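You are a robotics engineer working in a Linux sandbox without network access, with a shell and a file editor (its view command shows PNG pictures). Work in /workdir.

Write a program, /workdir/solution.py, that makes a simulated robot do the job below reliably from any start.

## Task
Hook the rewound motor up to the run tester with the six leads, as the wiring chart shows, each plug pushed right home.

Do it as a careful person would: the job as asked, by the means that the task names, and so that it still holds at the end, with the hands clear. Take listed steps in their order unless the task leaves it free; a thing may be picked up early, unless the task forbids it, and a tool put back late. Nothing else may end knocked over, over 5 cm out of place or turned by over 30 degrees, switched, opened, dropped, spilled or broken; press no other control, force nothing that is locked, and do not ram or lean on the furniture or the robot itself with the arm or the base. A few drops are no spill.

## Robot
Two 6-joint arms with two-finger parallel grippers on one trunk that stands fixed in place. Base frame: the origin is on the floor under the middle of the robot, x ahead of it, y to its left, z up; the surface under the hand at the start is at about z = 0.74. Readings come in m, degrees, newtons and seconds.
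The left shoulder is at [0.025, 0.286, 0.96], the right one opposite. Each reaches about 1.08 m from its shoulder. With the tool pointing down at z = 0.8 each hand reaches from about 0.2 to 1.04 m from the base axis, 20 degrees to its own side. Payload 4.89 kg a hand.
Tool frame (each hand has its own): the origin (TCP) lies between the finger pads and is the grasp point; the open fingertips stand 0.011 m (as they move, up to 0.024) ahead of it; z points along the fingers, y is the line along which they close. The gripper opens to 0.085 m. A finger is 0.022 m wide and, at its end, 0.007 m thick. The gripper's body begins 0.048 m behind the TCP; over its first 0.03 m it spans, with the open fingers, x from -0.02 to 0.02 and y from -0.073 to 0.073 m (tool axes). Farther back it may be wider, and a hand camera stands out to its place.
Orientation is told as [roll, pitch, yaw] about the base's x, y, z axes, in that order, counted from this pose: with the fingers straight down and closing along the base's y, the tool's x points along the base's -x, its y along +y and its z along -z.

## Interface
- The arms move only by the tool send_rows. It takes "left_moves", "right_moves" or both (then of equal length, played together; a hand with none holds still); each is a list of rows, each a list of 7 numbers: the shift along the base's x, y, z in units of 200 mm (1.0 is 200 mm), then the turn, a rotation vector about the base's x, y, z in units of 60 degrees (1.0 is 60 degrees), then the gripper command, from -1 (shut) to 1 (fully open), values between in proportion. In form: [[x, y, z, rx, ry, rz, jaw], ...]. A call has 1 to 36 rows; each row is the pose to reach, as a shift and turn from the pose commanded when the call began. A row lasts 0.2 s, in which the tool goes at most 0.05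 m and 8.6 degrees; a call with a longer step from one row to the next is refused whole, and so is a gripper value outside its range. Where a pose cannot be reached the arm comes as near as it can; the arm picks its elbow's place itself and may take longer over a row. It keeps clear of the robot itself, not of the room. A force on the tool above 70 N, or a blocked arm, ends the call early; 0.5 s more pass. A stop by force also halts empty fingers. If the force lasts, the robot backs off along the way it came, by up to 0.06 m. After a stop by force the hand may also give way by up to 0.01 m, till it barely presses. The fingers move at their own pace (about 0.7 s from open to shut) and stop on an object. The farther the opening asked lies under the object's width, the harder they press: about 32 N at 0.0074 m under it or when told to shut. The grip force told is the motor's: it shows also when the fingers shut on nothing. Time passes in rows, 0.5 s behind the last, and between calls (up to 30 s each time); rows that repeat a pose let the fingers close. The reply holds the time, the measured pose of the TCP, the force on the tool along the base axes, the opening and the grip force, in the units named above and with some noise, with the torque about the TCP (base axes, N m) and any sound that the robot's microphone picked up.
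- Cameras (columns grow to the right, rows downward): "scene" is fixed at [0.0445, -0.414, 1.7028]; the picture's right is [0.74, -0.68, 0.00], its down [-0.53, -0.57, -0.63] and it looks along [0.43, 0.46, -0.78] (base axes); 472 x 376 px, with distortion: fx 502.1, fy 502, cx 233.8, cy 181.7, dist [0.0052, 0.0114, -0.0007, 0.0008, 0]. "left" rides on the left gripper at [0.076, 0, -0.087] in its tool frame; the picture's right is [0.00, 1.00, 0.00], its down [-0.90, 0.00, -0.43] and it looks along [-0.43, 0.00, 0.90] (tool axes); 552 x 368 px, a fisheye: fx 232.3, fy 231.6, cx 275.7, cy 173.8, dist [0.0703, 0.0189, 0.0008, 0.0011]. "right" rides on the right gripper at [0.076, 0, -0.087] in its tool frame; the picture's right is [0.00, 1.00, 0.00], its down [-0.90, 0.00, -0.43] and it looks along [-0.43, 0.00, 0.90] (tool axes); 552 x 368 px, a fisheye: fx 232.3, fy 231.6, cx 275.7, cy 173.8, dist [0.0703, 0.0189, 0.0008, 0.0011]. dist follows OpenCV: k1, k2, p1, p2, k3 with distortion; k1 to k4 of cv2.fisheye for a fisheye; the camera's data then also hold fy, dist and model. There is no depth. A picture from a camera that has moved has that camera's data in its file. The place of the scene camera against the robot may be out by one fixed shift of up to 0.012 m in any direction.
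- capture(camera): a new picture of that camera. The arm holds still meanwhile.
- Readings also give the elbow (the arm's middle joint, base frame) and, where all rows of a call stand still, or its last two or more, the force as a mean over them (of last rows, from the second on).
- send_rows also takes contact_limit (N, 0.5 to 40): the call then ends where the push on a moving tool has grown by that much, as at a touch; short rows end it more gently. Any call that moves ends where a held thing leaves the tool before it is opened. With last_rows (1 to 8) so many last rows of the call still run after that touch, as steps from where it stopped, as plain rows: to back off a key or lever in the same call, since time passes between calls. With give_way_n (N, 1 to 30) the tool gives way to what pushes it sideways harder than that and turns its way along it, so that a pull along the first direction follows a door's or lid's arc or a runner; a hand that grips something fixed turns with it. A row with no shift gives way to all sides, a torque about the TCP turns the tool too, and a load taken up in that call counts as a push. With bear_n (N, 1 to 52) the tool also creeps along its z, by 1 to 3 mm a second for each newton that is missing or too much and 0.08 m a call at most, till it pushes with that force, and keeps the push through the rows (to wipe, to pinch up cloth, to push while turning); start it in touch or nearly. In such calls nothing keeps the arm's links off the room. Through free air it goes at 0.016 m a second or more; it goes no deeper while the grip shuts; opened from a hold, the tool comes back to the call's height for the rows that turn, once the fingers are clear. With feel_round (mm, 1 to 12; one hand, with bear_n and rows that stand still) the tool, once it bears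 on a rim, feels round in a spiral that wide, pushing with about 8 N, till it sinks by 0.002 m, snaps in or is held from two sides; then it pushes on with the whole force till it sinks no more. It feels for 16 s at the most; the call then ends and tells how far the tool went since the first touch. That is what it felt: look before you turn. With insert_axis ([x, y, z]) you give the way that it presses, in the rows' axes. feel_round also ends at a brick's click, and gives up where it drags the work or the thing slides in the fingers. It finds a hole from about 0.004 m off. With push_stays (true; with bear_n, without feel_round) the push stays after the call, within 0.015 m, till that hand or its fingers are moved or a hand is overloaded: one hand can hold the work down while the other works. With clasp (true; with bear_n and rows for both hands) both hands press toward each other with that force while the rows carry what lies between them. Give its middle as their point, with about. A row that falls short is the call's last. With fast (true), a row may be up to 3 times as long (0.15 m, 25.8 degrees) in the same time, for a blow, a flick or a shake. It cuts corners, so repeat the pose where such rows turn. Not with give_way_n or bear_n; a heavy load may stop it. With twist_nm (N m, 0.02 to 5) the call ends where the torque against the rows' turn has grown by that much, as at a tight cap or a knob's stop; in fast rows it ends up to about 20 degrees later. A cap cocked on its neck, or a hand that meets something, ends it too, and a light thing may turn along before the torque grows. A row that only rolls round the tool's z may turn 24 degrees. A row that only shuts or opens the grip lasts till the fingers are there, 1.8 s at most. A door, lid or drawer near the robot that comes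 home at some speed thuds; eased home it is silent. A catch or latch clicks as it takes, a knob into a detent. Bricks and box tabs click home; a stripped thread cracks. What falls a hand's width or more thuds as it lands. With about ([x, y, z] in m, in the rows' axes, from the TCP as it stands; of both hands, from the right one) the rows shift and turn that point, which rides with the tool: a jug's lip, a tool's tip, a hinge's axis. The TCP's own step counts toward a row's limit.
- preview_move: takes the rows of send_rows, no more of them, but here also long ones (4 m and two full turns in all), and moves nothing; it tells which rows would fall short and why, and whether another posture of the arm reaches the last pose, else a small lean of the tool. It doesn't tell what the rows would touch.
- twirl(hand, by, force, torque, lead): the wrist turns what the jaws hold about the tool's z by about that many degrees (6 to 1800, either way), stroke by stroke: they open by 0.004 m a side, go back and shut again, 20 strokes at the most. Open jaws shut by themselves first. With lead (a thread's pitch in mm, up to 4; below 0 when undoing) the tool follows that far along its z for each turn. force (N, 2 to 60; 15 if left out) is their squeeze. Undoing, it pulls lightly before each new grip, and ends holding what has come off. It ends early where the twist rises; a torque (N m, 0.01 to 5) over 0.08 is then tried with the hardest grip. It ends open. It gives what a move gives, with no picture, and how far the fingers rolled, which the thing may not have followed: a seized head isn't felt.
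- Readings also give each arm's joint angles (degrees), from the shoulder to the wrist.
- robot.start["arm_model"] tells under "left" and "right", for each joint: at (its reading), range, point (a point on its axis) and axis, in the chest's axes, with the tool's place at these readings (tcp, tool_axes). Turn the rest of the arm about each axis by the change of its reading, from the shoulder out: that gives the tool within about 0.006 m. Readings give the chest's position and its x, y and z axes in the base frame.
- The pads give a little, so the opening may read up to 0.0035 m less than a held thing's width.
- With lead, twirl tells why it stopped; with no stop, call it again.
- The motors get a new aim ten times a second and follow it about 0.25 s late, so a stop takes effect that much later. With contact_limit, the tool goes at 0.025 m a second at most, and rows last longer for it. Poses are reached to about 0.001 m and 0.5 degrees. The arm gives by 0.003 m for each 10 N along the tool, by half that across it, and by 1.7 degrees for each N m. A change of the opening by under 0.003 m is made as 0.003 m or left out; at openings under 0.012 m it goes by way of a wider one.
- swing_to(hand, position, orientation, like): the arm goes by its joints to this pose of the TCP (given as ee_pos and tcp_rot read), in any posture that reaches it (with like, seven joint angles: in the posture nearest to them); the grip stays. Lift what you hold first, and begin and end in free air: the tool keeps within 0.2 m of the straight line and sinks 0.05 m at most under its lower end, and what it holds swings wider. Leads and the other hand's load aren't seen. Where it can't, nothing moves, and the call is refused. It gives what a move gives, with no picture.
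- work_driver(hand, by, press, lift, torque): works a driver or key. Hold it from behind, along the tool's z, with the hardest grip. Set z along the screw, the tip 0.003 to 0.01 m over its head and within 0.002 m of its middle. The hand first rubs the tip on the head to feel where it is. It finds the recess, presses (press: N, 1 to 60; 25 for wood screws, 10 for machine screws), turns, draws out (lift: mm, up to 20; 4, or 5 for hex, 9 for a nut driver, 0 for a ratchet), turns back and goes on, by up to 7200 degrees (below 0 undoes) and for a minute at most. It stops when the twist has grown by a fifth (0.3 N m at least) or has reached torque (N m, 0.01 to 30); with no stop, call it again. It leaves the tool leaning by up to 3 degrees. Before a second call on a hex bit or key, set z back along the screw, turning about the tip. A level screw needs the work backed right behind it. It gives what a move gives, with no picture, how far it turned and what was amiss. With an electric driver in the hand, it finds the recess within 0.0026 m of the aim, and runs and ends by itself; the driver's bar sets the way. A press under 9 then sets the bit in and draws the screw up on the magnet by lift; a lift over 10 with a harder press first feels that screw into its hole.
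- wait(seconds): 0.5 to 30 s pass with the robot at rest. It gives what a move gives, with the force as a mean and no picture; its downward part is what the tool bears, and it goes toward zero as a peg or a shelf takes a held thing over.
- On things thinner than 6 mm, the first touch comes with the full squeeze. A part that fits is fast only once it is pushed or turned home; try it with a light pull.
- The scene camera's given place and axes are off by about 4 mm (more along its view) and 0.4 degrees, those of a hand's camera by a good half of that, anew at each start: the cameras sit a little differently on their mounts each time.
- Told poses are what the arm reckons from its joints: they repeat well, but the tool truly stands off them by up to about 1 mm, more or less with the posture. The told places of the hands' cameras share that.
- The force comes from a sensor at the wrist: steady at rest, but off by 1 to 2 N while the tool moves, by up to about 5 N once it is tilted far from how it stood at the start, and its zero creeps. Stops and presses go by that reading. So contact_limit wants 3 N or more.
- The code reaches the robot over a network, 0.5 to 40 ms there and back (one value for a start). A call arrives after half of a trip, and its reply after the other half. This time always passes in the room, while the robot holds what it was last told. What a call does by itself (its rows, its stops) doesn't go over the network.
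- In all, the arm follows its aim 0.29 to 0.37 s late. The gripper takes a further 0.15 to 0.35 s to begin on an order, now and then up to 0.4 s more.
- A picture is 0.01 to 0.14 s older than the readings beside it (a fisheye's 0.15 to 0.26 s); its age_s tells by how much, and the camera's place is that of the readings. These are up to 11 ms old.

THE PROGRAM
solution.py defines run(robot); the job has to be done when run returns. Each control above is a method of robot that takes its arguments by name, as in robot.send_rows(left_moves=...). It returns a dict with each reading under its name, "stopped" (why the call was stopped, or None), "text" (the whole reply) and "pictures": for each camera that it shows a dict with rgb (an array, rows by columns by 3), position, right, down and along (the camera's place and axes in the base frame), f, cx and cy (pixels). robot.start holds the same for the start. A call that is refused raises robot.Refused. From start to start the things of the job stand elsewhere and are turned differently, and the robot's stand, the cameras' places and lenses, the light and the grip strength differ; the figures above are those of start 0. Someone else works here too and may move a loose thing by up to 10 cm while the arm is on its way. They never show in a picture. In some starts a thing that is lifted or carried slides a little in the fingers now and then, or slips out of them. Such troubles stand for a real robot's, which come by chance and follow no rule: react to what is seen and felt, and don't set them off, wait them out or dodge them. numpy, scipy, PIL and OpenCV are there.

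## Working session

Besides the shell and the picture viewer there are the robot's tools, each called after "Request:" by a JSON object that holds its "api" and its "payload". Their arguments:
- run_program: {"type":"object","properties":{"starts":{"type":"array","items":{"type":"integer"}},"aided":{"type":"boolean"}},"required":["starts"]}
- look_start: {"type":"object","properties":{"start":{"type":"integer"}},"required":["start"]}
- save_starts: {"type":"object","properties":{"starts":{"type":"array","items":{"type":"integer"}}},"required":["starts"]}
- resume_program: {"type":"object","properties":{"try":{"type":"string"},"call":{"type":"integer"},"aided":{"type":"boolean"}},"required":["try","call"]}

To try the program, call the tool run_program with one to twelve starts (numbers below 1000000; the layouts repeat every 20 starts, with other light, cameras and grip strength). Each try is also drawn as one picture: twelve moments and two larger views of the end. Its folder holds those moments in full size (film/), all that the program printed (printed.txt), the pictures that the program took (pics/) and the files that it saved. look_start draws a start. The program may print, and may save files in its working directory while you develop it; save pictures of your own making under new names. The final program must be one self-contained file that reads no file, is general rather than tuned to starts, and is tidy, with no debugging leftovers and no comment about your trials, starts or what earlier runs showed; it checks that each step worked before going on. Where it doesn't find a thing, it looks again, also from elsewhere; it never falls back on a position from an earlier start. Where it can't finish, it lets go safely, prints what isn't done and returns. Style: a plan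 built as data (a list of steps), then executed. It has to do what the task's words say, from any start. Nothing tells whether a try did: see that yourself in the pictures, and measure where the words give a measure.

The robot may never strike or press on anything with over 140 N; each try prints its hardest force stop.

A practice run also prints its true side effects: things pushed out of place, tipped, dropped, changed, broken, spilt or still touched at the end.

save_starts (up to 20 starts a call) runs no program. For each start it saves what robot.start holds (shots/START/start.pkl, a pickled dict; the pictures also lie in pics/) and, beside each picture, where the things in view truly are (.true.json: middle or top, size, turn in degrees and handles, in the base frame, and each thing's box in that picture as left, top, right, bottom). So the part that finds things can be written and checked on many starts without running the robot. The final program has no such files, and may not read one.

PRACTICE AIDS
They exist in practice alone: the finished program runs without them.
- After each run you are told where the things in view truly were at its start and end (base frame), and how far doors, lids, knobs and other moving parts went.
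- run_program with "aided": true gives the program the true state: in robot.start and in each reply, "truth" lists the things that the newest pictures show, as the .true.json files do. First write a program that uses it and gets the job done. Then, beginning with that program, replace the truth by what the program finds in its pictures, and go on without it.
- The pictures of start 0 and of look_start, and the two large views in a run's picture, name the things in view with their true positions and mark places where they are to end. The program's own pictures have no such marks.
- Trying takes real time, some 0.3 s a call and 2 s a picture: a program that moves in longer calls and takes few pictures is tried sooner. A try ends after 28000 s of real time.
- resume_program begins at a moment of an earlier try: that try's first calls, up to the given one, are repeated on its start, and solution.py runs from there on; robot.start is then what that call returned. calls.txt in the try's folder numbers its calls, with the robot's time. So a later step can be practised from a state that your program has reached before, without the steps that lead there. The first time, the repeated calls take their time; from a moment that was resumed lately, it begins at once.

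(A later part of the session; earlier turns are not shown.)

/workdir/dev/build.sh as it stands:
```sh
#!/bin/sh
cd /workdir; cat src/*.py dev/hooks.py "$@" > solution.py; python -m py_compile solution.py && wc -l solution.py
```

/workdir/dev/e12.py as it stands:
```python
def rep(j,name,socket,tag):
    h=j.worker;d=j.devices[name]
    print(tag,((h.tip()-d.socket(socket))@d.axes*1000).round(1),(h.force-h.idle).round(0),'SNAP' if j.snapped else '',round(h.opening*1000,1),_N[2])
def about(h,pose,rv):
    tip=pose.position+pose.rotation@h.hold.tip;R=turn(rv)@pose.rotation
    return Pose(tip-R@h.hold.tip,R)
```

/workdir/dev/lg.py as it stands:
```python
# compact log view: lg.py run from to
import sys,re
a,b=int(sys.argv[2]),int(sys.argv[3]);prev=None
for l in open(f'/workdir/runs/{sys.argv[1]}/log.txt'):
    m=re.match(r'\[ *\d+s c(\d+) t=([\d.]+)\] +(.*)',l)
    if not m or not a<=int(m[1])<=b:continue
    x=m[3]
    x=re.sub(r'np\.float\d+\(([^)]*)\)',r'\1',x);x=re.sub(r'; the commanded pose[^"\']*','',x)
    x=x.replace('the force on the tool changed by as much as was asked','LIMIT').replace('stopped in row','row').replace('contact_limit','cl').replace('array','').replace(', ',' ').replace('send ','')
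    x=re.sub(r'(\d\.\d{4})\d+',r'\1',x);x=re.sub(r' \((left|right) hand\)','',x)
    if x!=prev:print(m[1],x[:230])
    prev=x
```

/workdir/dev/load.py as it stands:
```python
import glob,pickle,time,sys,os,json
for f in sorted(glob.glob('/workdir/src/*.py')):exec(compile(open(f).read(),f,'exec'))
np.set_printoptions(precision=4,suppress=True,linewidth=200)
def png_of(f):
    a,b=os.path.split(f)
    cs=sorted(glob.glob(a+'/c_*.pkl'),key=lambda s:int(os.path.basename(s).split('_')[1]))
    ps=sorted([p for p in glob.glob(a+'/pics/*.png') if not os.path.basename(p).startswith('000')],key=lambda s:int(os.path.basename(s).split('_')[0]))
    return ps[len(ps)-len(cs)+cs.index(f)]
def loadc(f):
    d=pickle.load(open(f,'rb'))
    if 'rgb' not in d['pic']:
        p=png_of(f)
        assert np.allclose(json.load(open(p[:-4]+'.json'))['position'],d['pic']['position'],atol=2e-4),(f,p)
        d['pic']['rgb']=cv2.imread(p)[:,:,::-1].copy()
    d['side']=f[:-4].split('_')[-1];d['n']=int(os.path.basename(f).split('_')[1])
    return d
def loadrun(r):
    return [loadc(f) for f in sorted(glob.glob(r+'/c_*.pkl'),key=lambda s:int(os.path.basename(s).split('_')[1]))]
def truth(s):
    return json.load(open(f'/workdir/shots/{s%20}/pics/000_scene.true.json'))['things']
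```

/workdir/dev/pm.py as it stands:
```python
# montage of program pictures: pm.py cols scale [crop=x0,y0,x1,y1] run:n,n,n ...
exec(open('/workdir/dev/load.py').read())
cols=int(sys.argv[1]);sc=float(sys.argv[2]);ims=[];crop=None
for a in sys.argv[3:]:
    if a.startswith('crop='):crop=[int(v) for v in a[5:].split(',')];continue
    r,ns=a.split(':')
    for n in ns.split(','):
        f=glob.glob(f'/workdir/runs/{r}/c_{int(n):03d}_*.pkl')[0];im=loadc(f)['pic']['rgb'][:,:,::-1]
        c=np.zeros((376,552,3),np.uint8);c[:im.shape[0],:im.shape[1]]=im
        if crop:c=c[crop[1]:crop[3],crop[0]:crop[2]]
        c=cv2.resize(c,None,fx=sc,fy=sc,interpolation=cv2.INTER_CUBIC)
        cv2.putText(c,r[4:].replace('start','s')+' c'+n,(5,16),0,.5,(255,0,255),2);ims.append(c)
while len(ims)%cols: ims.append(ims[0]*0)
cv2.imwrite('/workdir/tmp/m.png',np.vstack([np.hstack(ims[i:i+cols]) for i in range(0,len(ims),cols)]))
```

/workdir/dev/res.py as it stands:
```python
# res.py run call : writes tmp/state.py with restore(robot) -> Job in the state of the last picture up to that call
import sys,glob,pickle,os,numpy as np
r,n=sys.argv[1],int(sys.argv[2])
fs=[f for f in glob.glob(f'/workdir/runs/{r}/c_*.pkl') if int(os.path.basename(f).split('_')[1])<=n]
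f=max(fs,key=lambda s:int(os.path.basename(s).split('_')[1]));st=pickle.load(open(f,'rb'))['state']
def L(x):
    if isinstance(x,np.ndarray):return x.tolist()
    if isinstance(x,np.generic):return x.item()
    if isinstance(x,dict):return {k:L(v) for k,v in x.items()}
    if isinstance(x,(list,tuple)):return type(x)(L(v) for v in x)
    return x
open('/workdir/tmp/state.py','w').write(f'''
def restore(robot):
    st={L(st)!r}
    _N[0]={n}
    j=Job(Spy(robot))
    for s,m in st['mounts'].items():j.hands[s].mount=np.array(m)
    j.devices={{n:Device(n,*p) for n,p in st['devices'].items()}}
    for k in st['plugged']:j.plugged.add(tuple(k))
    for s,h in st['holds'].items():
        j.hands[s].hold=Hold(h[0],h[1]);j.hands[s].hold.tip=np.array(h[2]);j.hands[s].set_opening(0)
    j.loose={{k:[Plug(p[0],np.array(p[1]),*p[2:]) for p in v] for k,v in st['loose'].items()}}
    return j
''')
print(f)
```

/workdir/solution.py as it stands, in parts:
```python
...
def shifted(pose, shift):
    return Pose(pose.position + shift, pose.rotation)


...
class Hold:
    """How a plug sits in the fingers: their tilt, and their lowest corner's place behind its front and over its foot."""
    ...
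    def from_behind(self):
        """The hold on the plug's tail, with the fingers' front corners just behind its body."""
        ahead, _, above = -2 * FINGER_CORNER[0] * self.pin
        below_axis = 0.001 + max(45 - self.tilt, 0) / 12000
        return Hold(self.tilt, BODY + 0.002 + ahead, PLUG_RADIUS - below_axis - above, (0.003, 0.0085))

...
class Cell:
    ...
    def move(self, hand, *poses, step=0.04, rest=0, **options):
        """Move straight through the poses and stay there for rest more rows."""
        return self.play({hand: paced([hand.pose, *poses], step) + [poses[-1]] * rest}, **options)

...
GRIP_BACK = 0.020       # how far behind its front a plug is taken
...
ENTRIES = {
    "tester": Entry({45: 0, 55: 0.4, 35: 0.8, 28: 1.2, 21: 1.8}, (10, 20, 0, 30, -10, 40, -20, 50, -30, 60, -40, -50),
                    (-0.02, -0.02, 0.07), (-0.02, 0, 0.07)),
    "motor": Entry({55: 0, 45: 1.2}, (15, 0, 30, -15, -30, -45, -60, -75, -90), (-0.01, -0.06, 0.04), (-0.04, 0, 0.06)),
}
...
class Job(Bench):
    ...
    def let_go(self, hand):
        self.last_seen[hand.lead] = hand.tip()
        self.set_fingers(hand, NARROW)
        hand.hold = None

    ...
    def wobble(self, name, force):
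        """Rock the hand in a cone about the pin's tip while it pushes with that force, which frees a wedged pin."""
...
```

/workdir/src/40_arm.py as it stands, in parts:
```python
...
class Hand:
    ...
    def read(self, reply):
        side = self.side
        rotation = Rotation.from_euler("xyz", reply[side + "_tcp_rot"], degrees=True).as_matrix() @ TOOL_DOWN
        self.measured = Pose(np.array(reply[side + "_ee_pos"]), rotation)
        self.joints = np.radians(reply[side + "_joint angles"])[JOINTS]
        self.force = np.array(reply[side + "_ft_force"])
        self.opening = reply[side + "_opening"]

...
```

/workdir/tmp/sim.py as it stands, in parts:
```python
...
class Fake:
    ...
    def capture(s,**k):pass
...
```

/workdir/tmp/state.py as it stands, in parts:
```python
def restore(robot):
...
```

View /workdir/tmp/m.png

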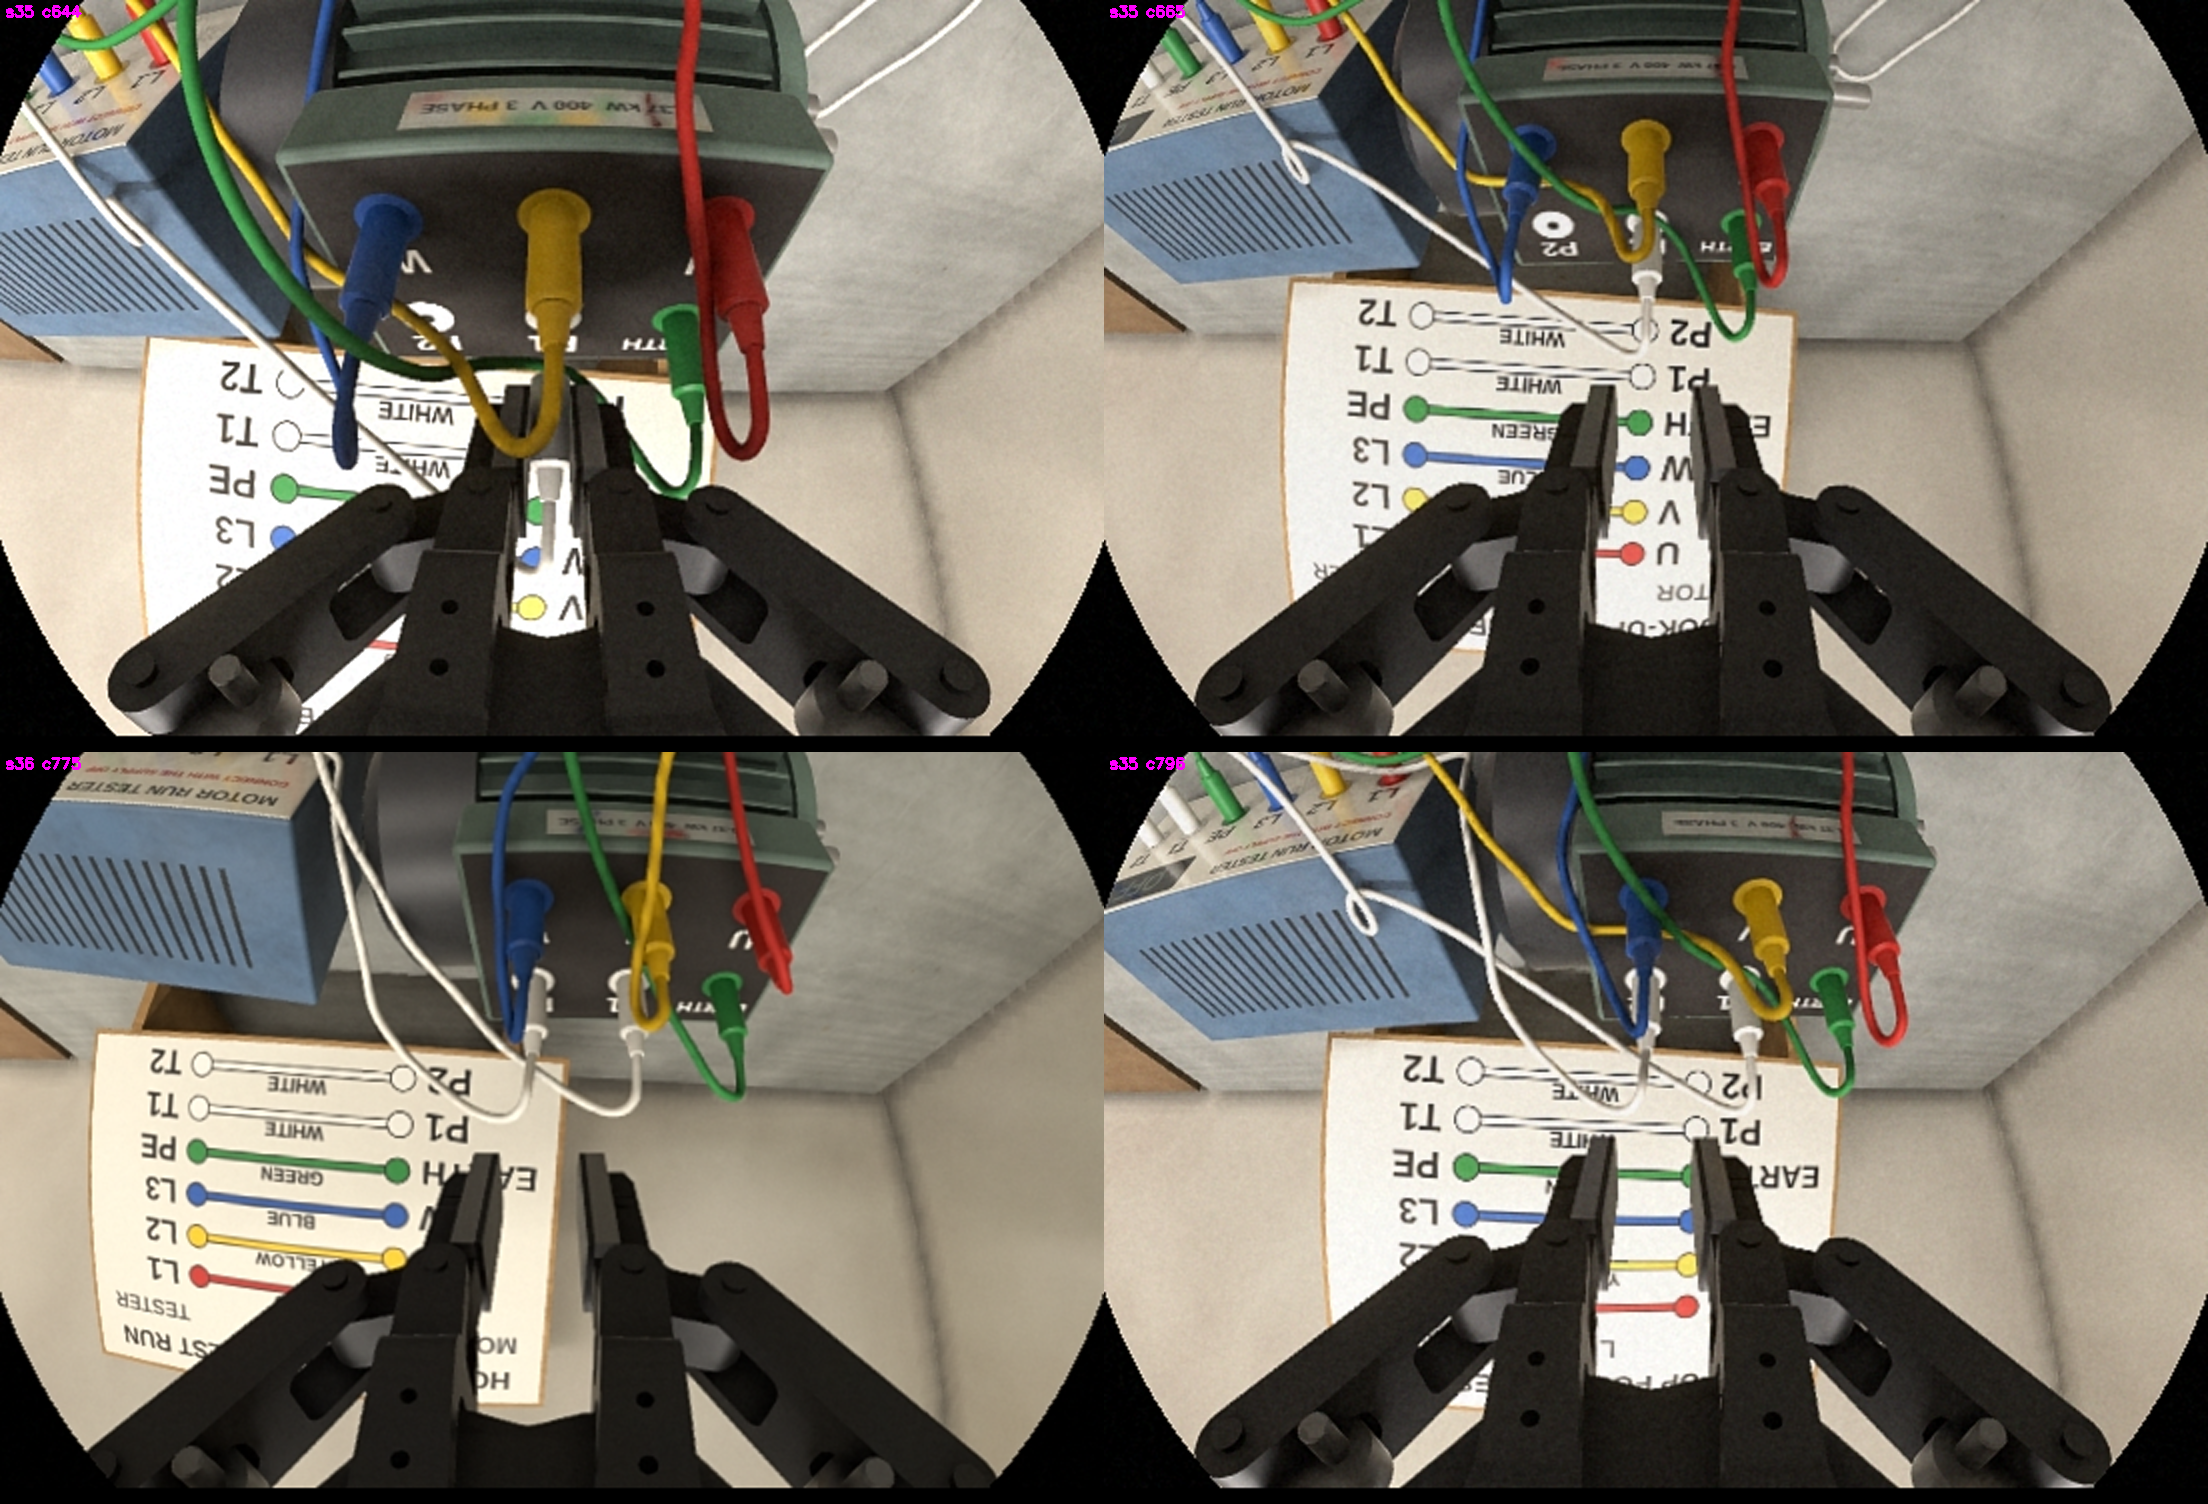

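```bash
cd /workdir && python -c "
import json;d=json.load(open('shots/0/pics/000_scene.true.json'));print(json.dumps(d)[:900])"; python dev/res.py 024_start35 662; cat > tmp/x.py <<'E'
def tr(j,tag):
    r=j.robot.capture(camera='right')
    print(tag,[(t['name'][:22],[round(v,4) for v in (t.get('middle') or t.get('top'))]) for t in r['truth'] if 'plug' in t['name'] and (t.get('middle') or t.get('top'))[2]>0.88])
def run(robot):
    j=restore(robot);h=j.worker
    h.hold=Hold(55,GRIP_BACK).from_behind();h.idle=np.array([0.9,0.8,2.0]);h.pose=h.measured
    rep(j,'motor','P1','start');tr(j,'start')
    j.wobble('motor',14);rep(j,'motor','P1','wob14');tr(j,'wob14')
    j.wobble('motor',20);rep(j,'motor','P1','wob20');tr(j,'wob20')
    j.let_go(h);h.pose=h.measured;j.move(h,shifted(h.pose,ENTRIES['motor'].retreat),step=0.02,rest=1);tr(j,'free')
E
cp solution.py tmp/full_024.py; sh dev/build.sh tmp/state.py dev/e12.py tmp/x.py
```

```text
{"time_s": 0.0, "things": [{"name": "red lead", "centre": [0.454, -0.227, 0.743], "corners": [[0.4, -0.114, 0.746], [0.473, -0.339, 0.742], [0.5, -0.33, 0.742], [0.438, -0.102, 0.746]], "top_z": 0.746, "box": [262, 287, 376, 361]}, {"name": "red plug", "centre": [0.393, -0.089, 0.746], "size": [0.012, 0.012, 0.054], "yaw": 16.0, "tilt": 90, "foot_top_z": [0.74, 0.752], "box": [240, 290, 263, 304]}, {"name": "red plug", "centre": [0.431, -0.077, 0.746], "size": [0.012, 0.012, 0.054], "yaw": -165.0, "tilt": 90, "foot_top_z": [0.74, 0.752], "box": [249, 275, 272, 289]}, {"name": "yellow lead", "centre": [0.382, 0.259, 0.743], "corners": [[0.324, 0.146, 0.746], [0.349, 0.142, 0.747], [0.436, 0.357, 0.742], [0.406, 0.368, 0.742]], "top_z": 0.747, "box": [128, 166, 167, 243]}, {"name": "yellow plug", "centre": [0.337, 0.118, 0.746], "size": [0.012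, 0.012, 0.054], "yaw": 34.0, "tilt": 88, "foot
/workdir/runs/024_start35/c_644_right.pkl
1743 solution.py
```

```bash
cd /workdir && python - <<'E'
s=open('tmp/x.py').read()
s=s.replace("""[(t['name'][:22],[round(v,4) for v in (t.get('middle') or t.get('top'))]) for t in r['truth'] if 'plug' in t['name'] and (t.get('middle') or t.get('top'))[2]>0.88]""",
"""[(t['name'][:6],t['centre'][2],t['foot_top_z'],t['tilt']) for t in (r['truth']['things'] if isinstance(r['truth'],dict) else r['truth']) if 'plug' in t['name'] and t['centre'][2]>0.88]""")
open('tmp/x.py','w').write(s)
E
sh dev/build.sh tmp/state.py dev/e12.py tmp/x.py; grep -rn "truth" dev/*.py | head -5
```

```text
1743 solution.py
dev/load.py:19:def truth(s):
```

Request:
{"api": "resume_program", "payload": {"try": "024_start35", "call": 662, "aided": true}}

```text
start 35: the program ran to its end; ended at 924 s after 10 calls; force stops 0; side effects: none; picture: runs/025_start35/film.png
truly, at the start (base frame, m): red lead middle [0.54, -0.324, 0.742]; red plug middle [0.531, -0.179, 0.746], turned -173.0 degrees; red plug middle [0.57, -0.174, 0.746], turned 9.0 degrees; yellow lead middle [0.509, 0.113, 0.742]; yellow plug middle [0.559, -0.03, 0.746], turned 10.0 degrees; yellow plug middle [0.519, -0.038, 0.746], turned -167.0 degrees; blue lead middle [0.701, -0.46, 0.742]; blue plug middle [0.559, -0.408, 0.746], turned -118.0 degrees; blue plug middle [0.578, -0.372, 0.746], turned 63.0 degrees; green lead middle [0.58, 0.216, 0.743]; green plug middle [0.56, 0.066, 0.746], turned -15.0 degrees; green plug middle [0.522, 0.077, 0.746], turned 82.0 degrees; white lead middle [0.374, -0.138, 0.739]; white plug middle [0.42, 0.006, 0.746], turned -26.0 degrees; white plug middle [0.456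, -0.012, 0.746], turned -26.0 degrees; white lead middle [0.593, 0.309, 0.743]
truly, at the end (base frame, m): red lead middle [0.595, 0.089, 0.813]; red plug middle [0.632, -0.057, 0.792], turned 91.0 degrees; red plug middle [0.646, 0.155, 0.902], turned 2.0 degrees; yellow lead middle [0.599, 0.002, 0.828]; yellow plug middle [0.648, 0.113, 0.902], turned 180.0 degrees; yellow plug middle [0.633, -0.093, 0.792], turned -83.0 degrees; blue lead middle [0.601, -0.004, 0.836]; blue plug middle [0.634, -0.129, 0.792], turned 92.0 degrees; blue plug middle [0.65, 0.071, 0.902], turned -24.0 degrees; green lead middle [0.626, 0.014, 0.865]; green plug middle [0.635, -0.165, 0.792], turned 92.0 degrees; green plug middle [0.692, 0.157, 0.902], turned -163.0 degrees; white lead middle [0.652, -0.043, 0.866]; white plug middle [0.694, 0.115, 0.902], turned 5.0 degrees; white plug middle [0.637, -0.201, 0.792], turned -88.0 degrees; white lead middle [0.593, 0.309, 0.742]
start [  2.3   0.2 -13.2] [-2. -0.  1.]  7.1 0.0
start [('red pl', 0.902, [0.875, 0.929], 0), ('yellow', 0.902, [0.875, 0.929], 1), ('blue p', 0.902, [0.875, 0.929], 0), ('green ', 0.902, [0.875, 0.929], 0), ('white ', 0.905, [0.878, 0.932], 1)]
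wob14 [  2.7   0.8 -14.4] [-3. -2.  1.]  7.1 916.9
wob14 [('red pl', 0.902, [0.875, 0.929], 0), ('yellow', 0.902, [0.875, 0.929], 0), ('blue p', 0.902, [0.875, 0.929], 0), ('green ', 0.902, [0.875, 0.929], 0), ('white ', 0.904, [0.877, 0.932], 2)]
wob20 [  2.9   0.9 -17. ] [-3. -2.  2.]  7.1 921.1
wob20 [('red pl', 0.902, [0.875, 0.929], 0), ('yellow', 0.902, [0.875, 0.929], 0), ('blue p', 0.902, [0.875, 0.929], 0), ('green ', 0.902, [0.875, 0.929], 0), ('white ', 0.902, [0.875, 0.929], 2)]
free [('red pl', 0.902, [0.875, 0.929], 0), ('yellow', 0.902, [0.875, 0.929], 0), ('blue p', 0.902, [0.875, 0.929], 0), ('green ', 0.902, [0.875, 0.929], 0), ('white ', 0.902, [0.875, 0.929], 1)]
```

```bash
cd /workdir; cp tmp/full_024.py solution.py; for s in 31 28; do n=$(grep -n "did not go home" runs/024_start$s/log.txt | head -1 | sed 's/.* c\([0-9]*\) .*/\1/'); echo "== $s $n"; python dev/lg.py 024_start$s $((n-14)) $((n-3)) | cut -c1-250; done
```

```text
== 31 138
124 R3 p=[0.5894 0.058 1.0667] r=[-0.1 -8.3 -4.9] F=[0.7 -0.1 -0.1] o=0.012  
125 R3 p=[0.6386 0.0747 1.0608] r=[-0.3 -31.9 -4.9] F=[1.7 0.7 0.4] o=0.012  
126 R3 p=[0.6763 0.1515 1.0336] r=[-0.2 -34.8 -5.1] F=[2.5 0.8 0.6] o=0.012  
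127 R3 p=[0.7028 0.2351 0.9941] r=[-0.2 -34.8 -5.0] F=[3.1 0.5 0.8] o=0.012  
128 R3 p=[0.7076 0.2612 0.9758] r=[-0.2 -34.8 -5.1] F=[2.6 1.0 0.7] o=0.012  
129 R5 p=[0.7077 0.2621 0.9454] r=[-0.2 -34.8 -5.1] F=[2.8 1.1 0.9] o=0.012  
130 cap right
131 R2 p=[0.7072 0.2589 0.9261] r=[3.2 -36.7 -6.1] F=[4.6 20.3 7.4] o=0.0117 {'bear_n': 10 'feel_round': 5} ['the right tool went since the first touch: [-0.0006 -0.0032 -0.0047]']
131 tip [  1.   -0.3 -13.7] 6.5
132 R1 p=[0.7071 0.2588 0.9261] r=[3.2 -36.9 -6.0] F=[5.0 20.7 12.0] o=0.0117  
132 tip [  1.1  -0.4 -13.7] 11.1
133 R1 p=[0.707 0.2588 0.926] r=[3.2 -37.0 -6.0] F=[5.1 20.6 14.8] o=0.0117  
133 tip [  1.1  -0.4 -13.7] 13.9
134 R1 p=[0.707 0.2588 0.9261] r=[3.2 -36.9 -6.0] F=[6.2 21.7 7.8] o=0.0117  
135 R2 p=[0.7071 0.2589 0.926] r=[3.1 -36.9 -6.0] F=[5.9 22.1 3.3] o=0.0117  
135 pull -2.4
== 28 617
603 R3 p=[0.4909 -0.0599 1.0682] r=[0.2 0.9 2.1] F=[-0.5 -1.3 1.3] o=0.0115  
604 R3 p=[0.517 -0.0107 1.0627] r=[0.0 -22.1 2.2] F=[-0.4 -0.6 1.4] o=0.0115  
605 R3 p=[0.5627 0.0439 1.0449] r=[0.1 -35.3 2.1] F=[-0.5 0.0 1.7] o=0.0115  
606 R3 p=[0.6286 0.1046 1.0108] r=[0.1 -35.3 2.1] F=[-0.7 -0.1 2.2] o=0.0115  
607 R3 p=[0.637 0.1581 0.9753] r=[0.1 -35.2 2.2] F=[-0.8 -0.3 1.8] o=0.0115  
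608 R1 p=[0.6372 0.1578 0.9755] r=[0.1 -35.2 2.1] F=[-0.7 -0.2 2.1] o=0.0115  
609 R5 p=[0.6374 0.1564 0.9456] r=[0.1 -35.2 2.1] F=[-0.2 0.1 2.1] o=0.0115  
610 cap right
611 R2 p=[0.6366 0.1543 0.9276] r=[0.5 -36.7 4.9] F=[-5.2 6.1 10.9] o=0.0115 {'bear_n': 10 'feel_round': 5} ['the right tool went since the first touch: [-0.0012 -0.0022 -0.0035]']
611 tip [  0.4  -2.1 -12.3] 8.8
612 R1 p=[0.6367 0.1544 0.9274] r=[0.6 -37.0 5.0] F=[-4.9 6.3 15.8] o=0.0115  
612 tip [  0.7  -1.8 -12.4] 13.7
613 R1 p=[0.6368 0.1545 0.9275] r=[0.5 -36.9 5.0] F=[-5.1 6.6 10.6] o=0.0115  
614 R2 p=[0.6369 0.1544 0.9275] r=[0.5 -36.8 5.3] F=[-4.5 6.9 5.6] o=0.0115  
614 pull -3.5
```

```bash
cd /workdir && python dev/sum.py 024_start42 | cut -c1-200 | sed -n 1,200p | grep -n -A45 "plug_motor green" | head -90
```

```text
(no output)
```

```bash
cd /workdir && cat dev/sum.py; grep -vE "^\[[^]]*\]\s+(send|prev|tip|cap|pull|WOBBLE)" runs/024_start42/log.txt | awk '/plug_tester green/{f=1} f' | cut -c1-220 | head -90
```

```text
# compact summary of a run's log: sum.py run [extra pattern]; only steps with events are listed
import sys,re,glob
pat=re.compile('=====|SETBACK|^TOW|^BRING'+('|'+sys.argv[2] if len(sys.argv)>2 else ''))
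for f in sorted(glob.glob(f'/workdir/runs/{sys.argv[1]}*/log.txt')):
    steps=[]
    for l in open(f):
        m=re.match(r'\[ *\d+s c(\d+) t=([\d.]+)\] +(.*)',l)
        if m and pat.search(m[3]):
            x=re.sub(r'np\.float\d+\(([^)]*)\)',r'\1',m[3]);x=re.sub(r'(\d\.\d{3})\d+',r'\1',x).replace('array','').replace('plug_','').replace("'",'').replace('first white','w1').replace('second white','w2')
            if '=====' in x:
                n=x[6:]
                if not steps or steps[-1][0]!=n:steps.append([n,m[1],[]])
            else:
                x=re.sub(r'SETBACK \(.*?\) ','',x).replace('there is no clear way for the','NCW').replace('the ','').replace('BRING OUT','B').strip()
                if 'CRASH' in x:x=x[:60]+' ... '+x[-260:]
                e=steps[-1][2]
                if e and e[-1][1]==x:e[-1][2]+=1
                else:e.append([m[1],x,1])
    print('##',f.split('/')[3])
    for n,c,e in steps:
        if e and not(n=='tester w2' and [x[1] for x in e]==['B']) and 'other end' not in e[0][1]:print(' ',c,n+':',' | '.join(f"{a} {b}"+(f' x{k}' if k>1 else '') for a,b,k in e))
[ 1444s c406 t=569.8] ===== plug_tester green
[ 1444s c406 t=569.8] far cost right 0.74
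[ 1449s c409 t=574.6] shown green [(array([0.4949, 0.071 ]), -82, 0.97), (array([0.5331, 0.0655]), -80, 0.96)]
[ 1449s c409 t=574.6] grasp right 2.18 [0.4949 0.071 ] -82 tilt 55 spin -20 skew 0 (np.float32(0.0), 0)
[ 1454s c413 t=580.7] touch 0.3
[ 1457s c416 t=583.1] spot [-0.13  -0.445] 0.008
[ 1571s c436 t=611.7] recheck ['PE', 'T1', 'T2'] 3 [ 0.4339 -0.0148  0.0355]
[ 1576s c437 t=613.3] brace cost 0.0
[ 1590s c441 t=623.0] brace touch -0.5
[ 1595s c443 t=624.5] recheck ['PE', 'T1', 'T2'] 3 [-0.1567 -0.0053 -0.1547]
[ 1673s c461 t=648.1] ===== plug_motor green
[ 1684s c466 t=659.3] check motor ['EARTH', 'P1', 'P2'] 3 [ 0.5408  0.8669 -0.031 ]
[ 1684s c466 t=659.3] far cost right 1.1
[ 1691s c471 t=667.7] shown green []
[ 1691s c471 t=667.7] far cost right None
[ 1698s c475 t=674.2] shown green []
[ 1700s c478 t=675.8] shown green []
[ 1702s c481 t=678.2] shown green []
[ 1705s c484 t=681.0] shown green []
[ 1708s c487 t=683.6] shown green []
[ 1711s c490 t=686.1] shown green []
[ 1719s c495 t=695.5] shown green []
[ 1722s c498 t=697.8] shown green []
[ 1724s c501 t=700.0] shown green []
[ 1724s c501 t=700.0] far cost right None
[ 1724s c501 t=700.0] BRING OUT
[ 1724s c501 t=700.0] spot [-0.2   0.04] 0.007
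[ 1724s c501 t=700.0] spot [-0.13  -0.445] 0.008
[ 1724s c501 t=700.0] TOW
[ 1732s c506 t=708.4] cord right [ 0.48  -0.485  0.746] 8 (np.float64(0.35), 0, Plug(colour='green', centre=array([ 0.523, -0.46 ,  0.746]), azimuth=210, score=np.float32(0.5965568)))
[ 1737s c510 t=714.1] touch 0.5
[ 1742s c513 t=716.2] spot [-0.13  -0.445] 0.008
[ 1795s c520 t=729.4] far cost right 0.15
[ 1797s c523 t=731.1] shown green []
[ 1797s c523 t=731.1] far cost right None
[ 1804s c527 t=738.1] shown green []
[ 1806s c530 t=739.8] shown green []
[ 1809s c533 t=742.3] shown green []
[ 1812s c536 t=745.0] shown green []
[ 1821s c540 t=755.6] shown green []
[ 1824s c543 t=758.1] shown green []
[ 1836s c550 t=771.2] shown green []
[ 1838s c553 t=773.5] shown green []
[ 1841s c556 t=775.8] shown green []
[ 1841s c556 t=775.8] far cost right None
[ 1841s c556 t=775.8] BRING OUT
[ 1841s c556 t=775.8] spot [-0.2   0.04] 0.007
[ 1841s c556 t=775.8] spot [-0.13  -0.445] 0.008
[ 1841s c556 t=775.8] TOW
[ 1850s c561 t=785.0] cord right [ 0.5   -0.485  0.746] 6 (np.float64(0.36), 0, Plug(colour='green', centre=array([ 0.492, -0.486,  0.746]), azimuth=210, score=np.float32(0.81584233)))
[ 1855s c565 t=790.7] touch 0.5
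[ 1860s c568 t=792.8] spot [-0.13  -0.445] 0.008
[ 1903s c575 t=805.1] SETBACK ('green',) no plug of the lead can be taken 
[ 1903s c576 t=805.1] ===== plug_motor green
[ 1911s c581 t=813.6] check motor ['EARTH', 'P1', 'P2'] 3 [ 0.9067  0.7518 -0.0324]
[ 1911s c581 t=813.6] far cost right 0.15
[ 1920s c586 t=822.2] shown green []
[ 1920s c586 t=822.2] far cost right None
[ 1924s c589 t=826.4] shown green []
[ 1926s c592 t=828.0] shown green []
[ 1929s c595 t=830.5] shown green []
[ 1932s c598 t=833.3] shown green []
[ 1935s c601 t=835.9] shown green []
[ 1938s c604 t=838.4] shown green []
[ 1946s c609 t=847.8] shown green []
[ 1949s c612 t=850.0] shown green []
[ 1952s c615 t=852.3] shown green []
[ 1952s c615 t=852.3] far cost right None
[ 1952s c615 t=852.3] BRING OUT
[ 1952s c615 t=852.3] spot [-0.2   0.04] 0.007
[ 1952s c615 t=852.3] spot [-0.13  -0.445] 0.008
[ 1952s c615 t=852.3] TOW
[ 1960s c620 t=861.1] cord right [ 0.5   -0.485  0.746] 8 (np.float64(0.36), 0, Plug(colour='green', centre=array([ 0.494, -0.486,  0.746]), azimuth=210, score=np.float32(0.73936117)))
[ 1965s c624 t=866.9] touch 0.5
[ 1970s c627 t=869.0] spot [-0.13  -0.445] 0.008
[ 2016s c634 t=881.4] far cost right 0.15
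[ 2019s c637 t=883.2] shown green []
[ 2019s c637 t=883.2] far cost right None
[ 2025s c641 t=890.2] shown green []
[ 2028s c644 t=891.9] shown green []
[ 2030s c647 t=894.3] shown green []
[ 2034s c650 t=897.0] shown green []
[ 2043s c654 t=907.5] shown green [(array([ 0.5954, -0.2468]), 10, 0.66)]
[ 2045s c657 t=910.2] shown green []
[ 2057s c664 t=923.4] shown green []
[ 2060s c667 t=925.6] shown green []
[ 2062s c670 t=928.0] shown green []
[ 2062s c670 t=928.0] far cost right None
[ 2062s c670 t=928.0] BRING OUT
[ 2062s c670 t=928.0] spot [-0.2   0.04] 0.007
```

```bash
cd /workdir && grep "cap scene" runs/024_start42/log.txt | cut -c1-40 | head -8; python dev/pm.py 3 1.25 024_start42:433,471,475,506,523,527
```

```text
[  134s c65 t=81.5] cap scene
[  434s c133 t=193.8] cap scene
[  714s c214 t=304.7] cap scene
[ 1101s c325 t=456.8] cap scene
[ 1556s c433 t=607.0] cap scene
[ 1903s c576 t=805.1] cap scene
[ 2130s c690 t=958.0] cap scene
[ 2412s c808 t=1112.5] cap scene
```

View /workdir/tmp/m.png

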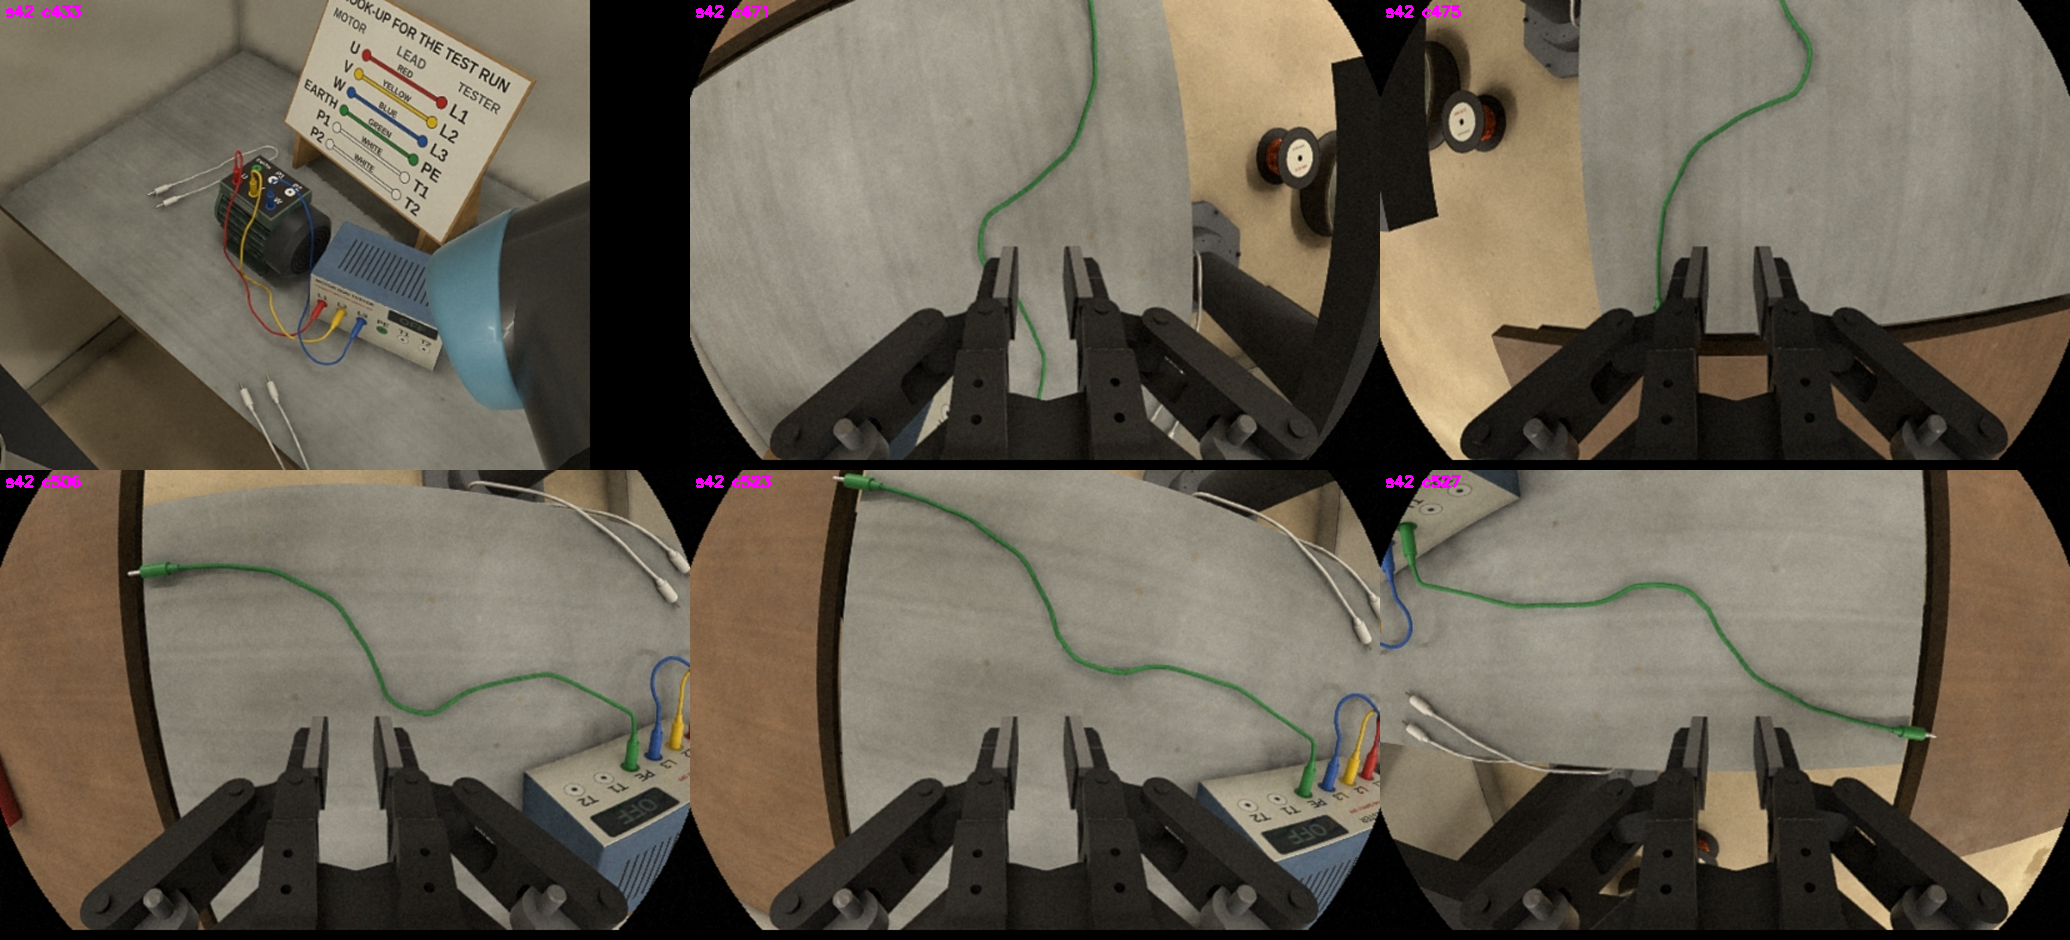

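```bash
cd /workdir && grep -h "PREVIEW" runs/02[34]_start*/log.txt | cut -c1-330 | head -20; grep -c PREVIEW runs/02[34]_start*/log.txt; python - <<'E'
import pickle,numpy as np
s=pickle.load(open('/workdir/shots/0/start.pkl','rb'));print(s['arm_model']['right']['range'],s['arm_model']['right']['at'])
E
```

```text
[ 2615s c924 t=1283.9] PREVIEW right hand would fall short: row 14, 15, 16 (row 14: joint 6 at its end (1 is at the shoulder); short by 0.005 m and 39.0 degrees; another posture of the arm reaches the last pose) [-36.  -8. 145. 146.  83. 144.]
[ 3921s c1365 t=1946.6] PREVIEW right hand would fall short: row 14, 15, 16 (row 14: joint 6 at its end (1 is at the shoulder); short by 0.006 m and 39.0 degrees; another posture of the arm reaches the last pose) [-36. -16. 141. 134.  83. 144.]
[ 4016s c1440 t=2058.7] PREVIEW right hand would fall short: row 14, 15, 16 (row 14: joint 6 at its end (1 is at the shoulder); short by 0.006 m and 39.0 degrees; another posture of the arm reaches the last pose) [-36. -21. 134. 122.  83. 144.]
runs/023_start21/log.txt:0
runs/023_start23/log.txt:0
runs/023_start25/log.txt:0
runs/023_start26/log.txt:0
runs/024_start27/log.txt:0
runs/024_start28/log.txt:0
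runs/024_start31/log.txt:0
runs/024_start32/log.txt:0
runs/024_start35/log.txt:0
runs/024_start36/log.txt:0
runs/024_start38/log.txt:0
runs/024_start42/log.txt:3
[[-170.0, 170.0], [-95.0, 112.0], [0.0, 0.0], [2.0, 164.0], [-66.0, 273.0], [-170.0, 170.0], [-175.0, 175.0]] [-2.34, -1.28, 0.0, 103.27, 101.97, 90.02, -2.39]
```

```bash
cd /workdir && python dev/lg.py 024_start42 915 928 | cut -c1-260; grep -n "^92[0-6]\b" runs/024_start42/calls.txt | cut -c1-400
```

```text
915 R21 p=[0.4137 -0.2697 0.8763] r=[0.1 11.9 -150.1] F=[0.1 -0.9 -1.2] o=0.0207  
916 cap right
916 shown green []
917 prev   ['every row is in reach']
918 R4 p=[0.4235 -0.3203 0.875] r=[0.0 11.9 -150.1] F=[0.1 -0.1 -1.2] o=0.0207  
919 cap right
919 shown green []
920 prev   ['every row is in reach']
921 R21 p=[0.4198 -0.2065 0.8756] r=[-0.1 -9.4 15.0] F=[0.3 -0.8 -1.5] o=0.0207  
922 R23 p=[0.4158 -0.0924 0.8756] r=[0.3 12.1 -179.9] F=[0.2 -0.9 -1.3] o=0.0207  
923 cap right
923 shown green []
924 prev   ['right hand would fall short: row 14 15 16 (row 14: joint 6 at its end (1 is at the shoulder); short by 0.005 m and 39.0 degrees; another posture of the arm re']
924 PREVIEW right hand would fall short: row 14 15 16 (row 14: joint 6 at its end (1 is at the shoulder); short by 0.005 m and 39.0 degrees; another posture of the arm reaches the last pose) [-36.  -8. 145. 146.  83. 144.]
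924 SETBACK ('green',) there is no clear way for the right hand 
925 cap scene
925 ===== plug_tester first white
925 far cost right 0.82
925 BRING OUT
925 spot [-0.2   0.04] 0.007
925 far cost left 0.48
926 prev   ['every row is in reach']
927 R24 p=[0.3486 -0.5734 1.2208] r=[-1.2 0.2 15.9] F=[0.2 0.4 -1.6] o=0.0207  
928 R2 p=[0.3426 -0.6193 1.2424] r=[-0.1 0.2 0.1] F=[0.1 -0.2 -1.4] o=0.0207  
920:920 1273.8 s preview_move
921:921 1278.7 s send_rows
922:922 1283.9 s send_rows
923:923 1284.0 s capture
924:924 1284.2 s preview_move
925:925 1284.6 s capture
926:926 1286.1 s preview_move
```

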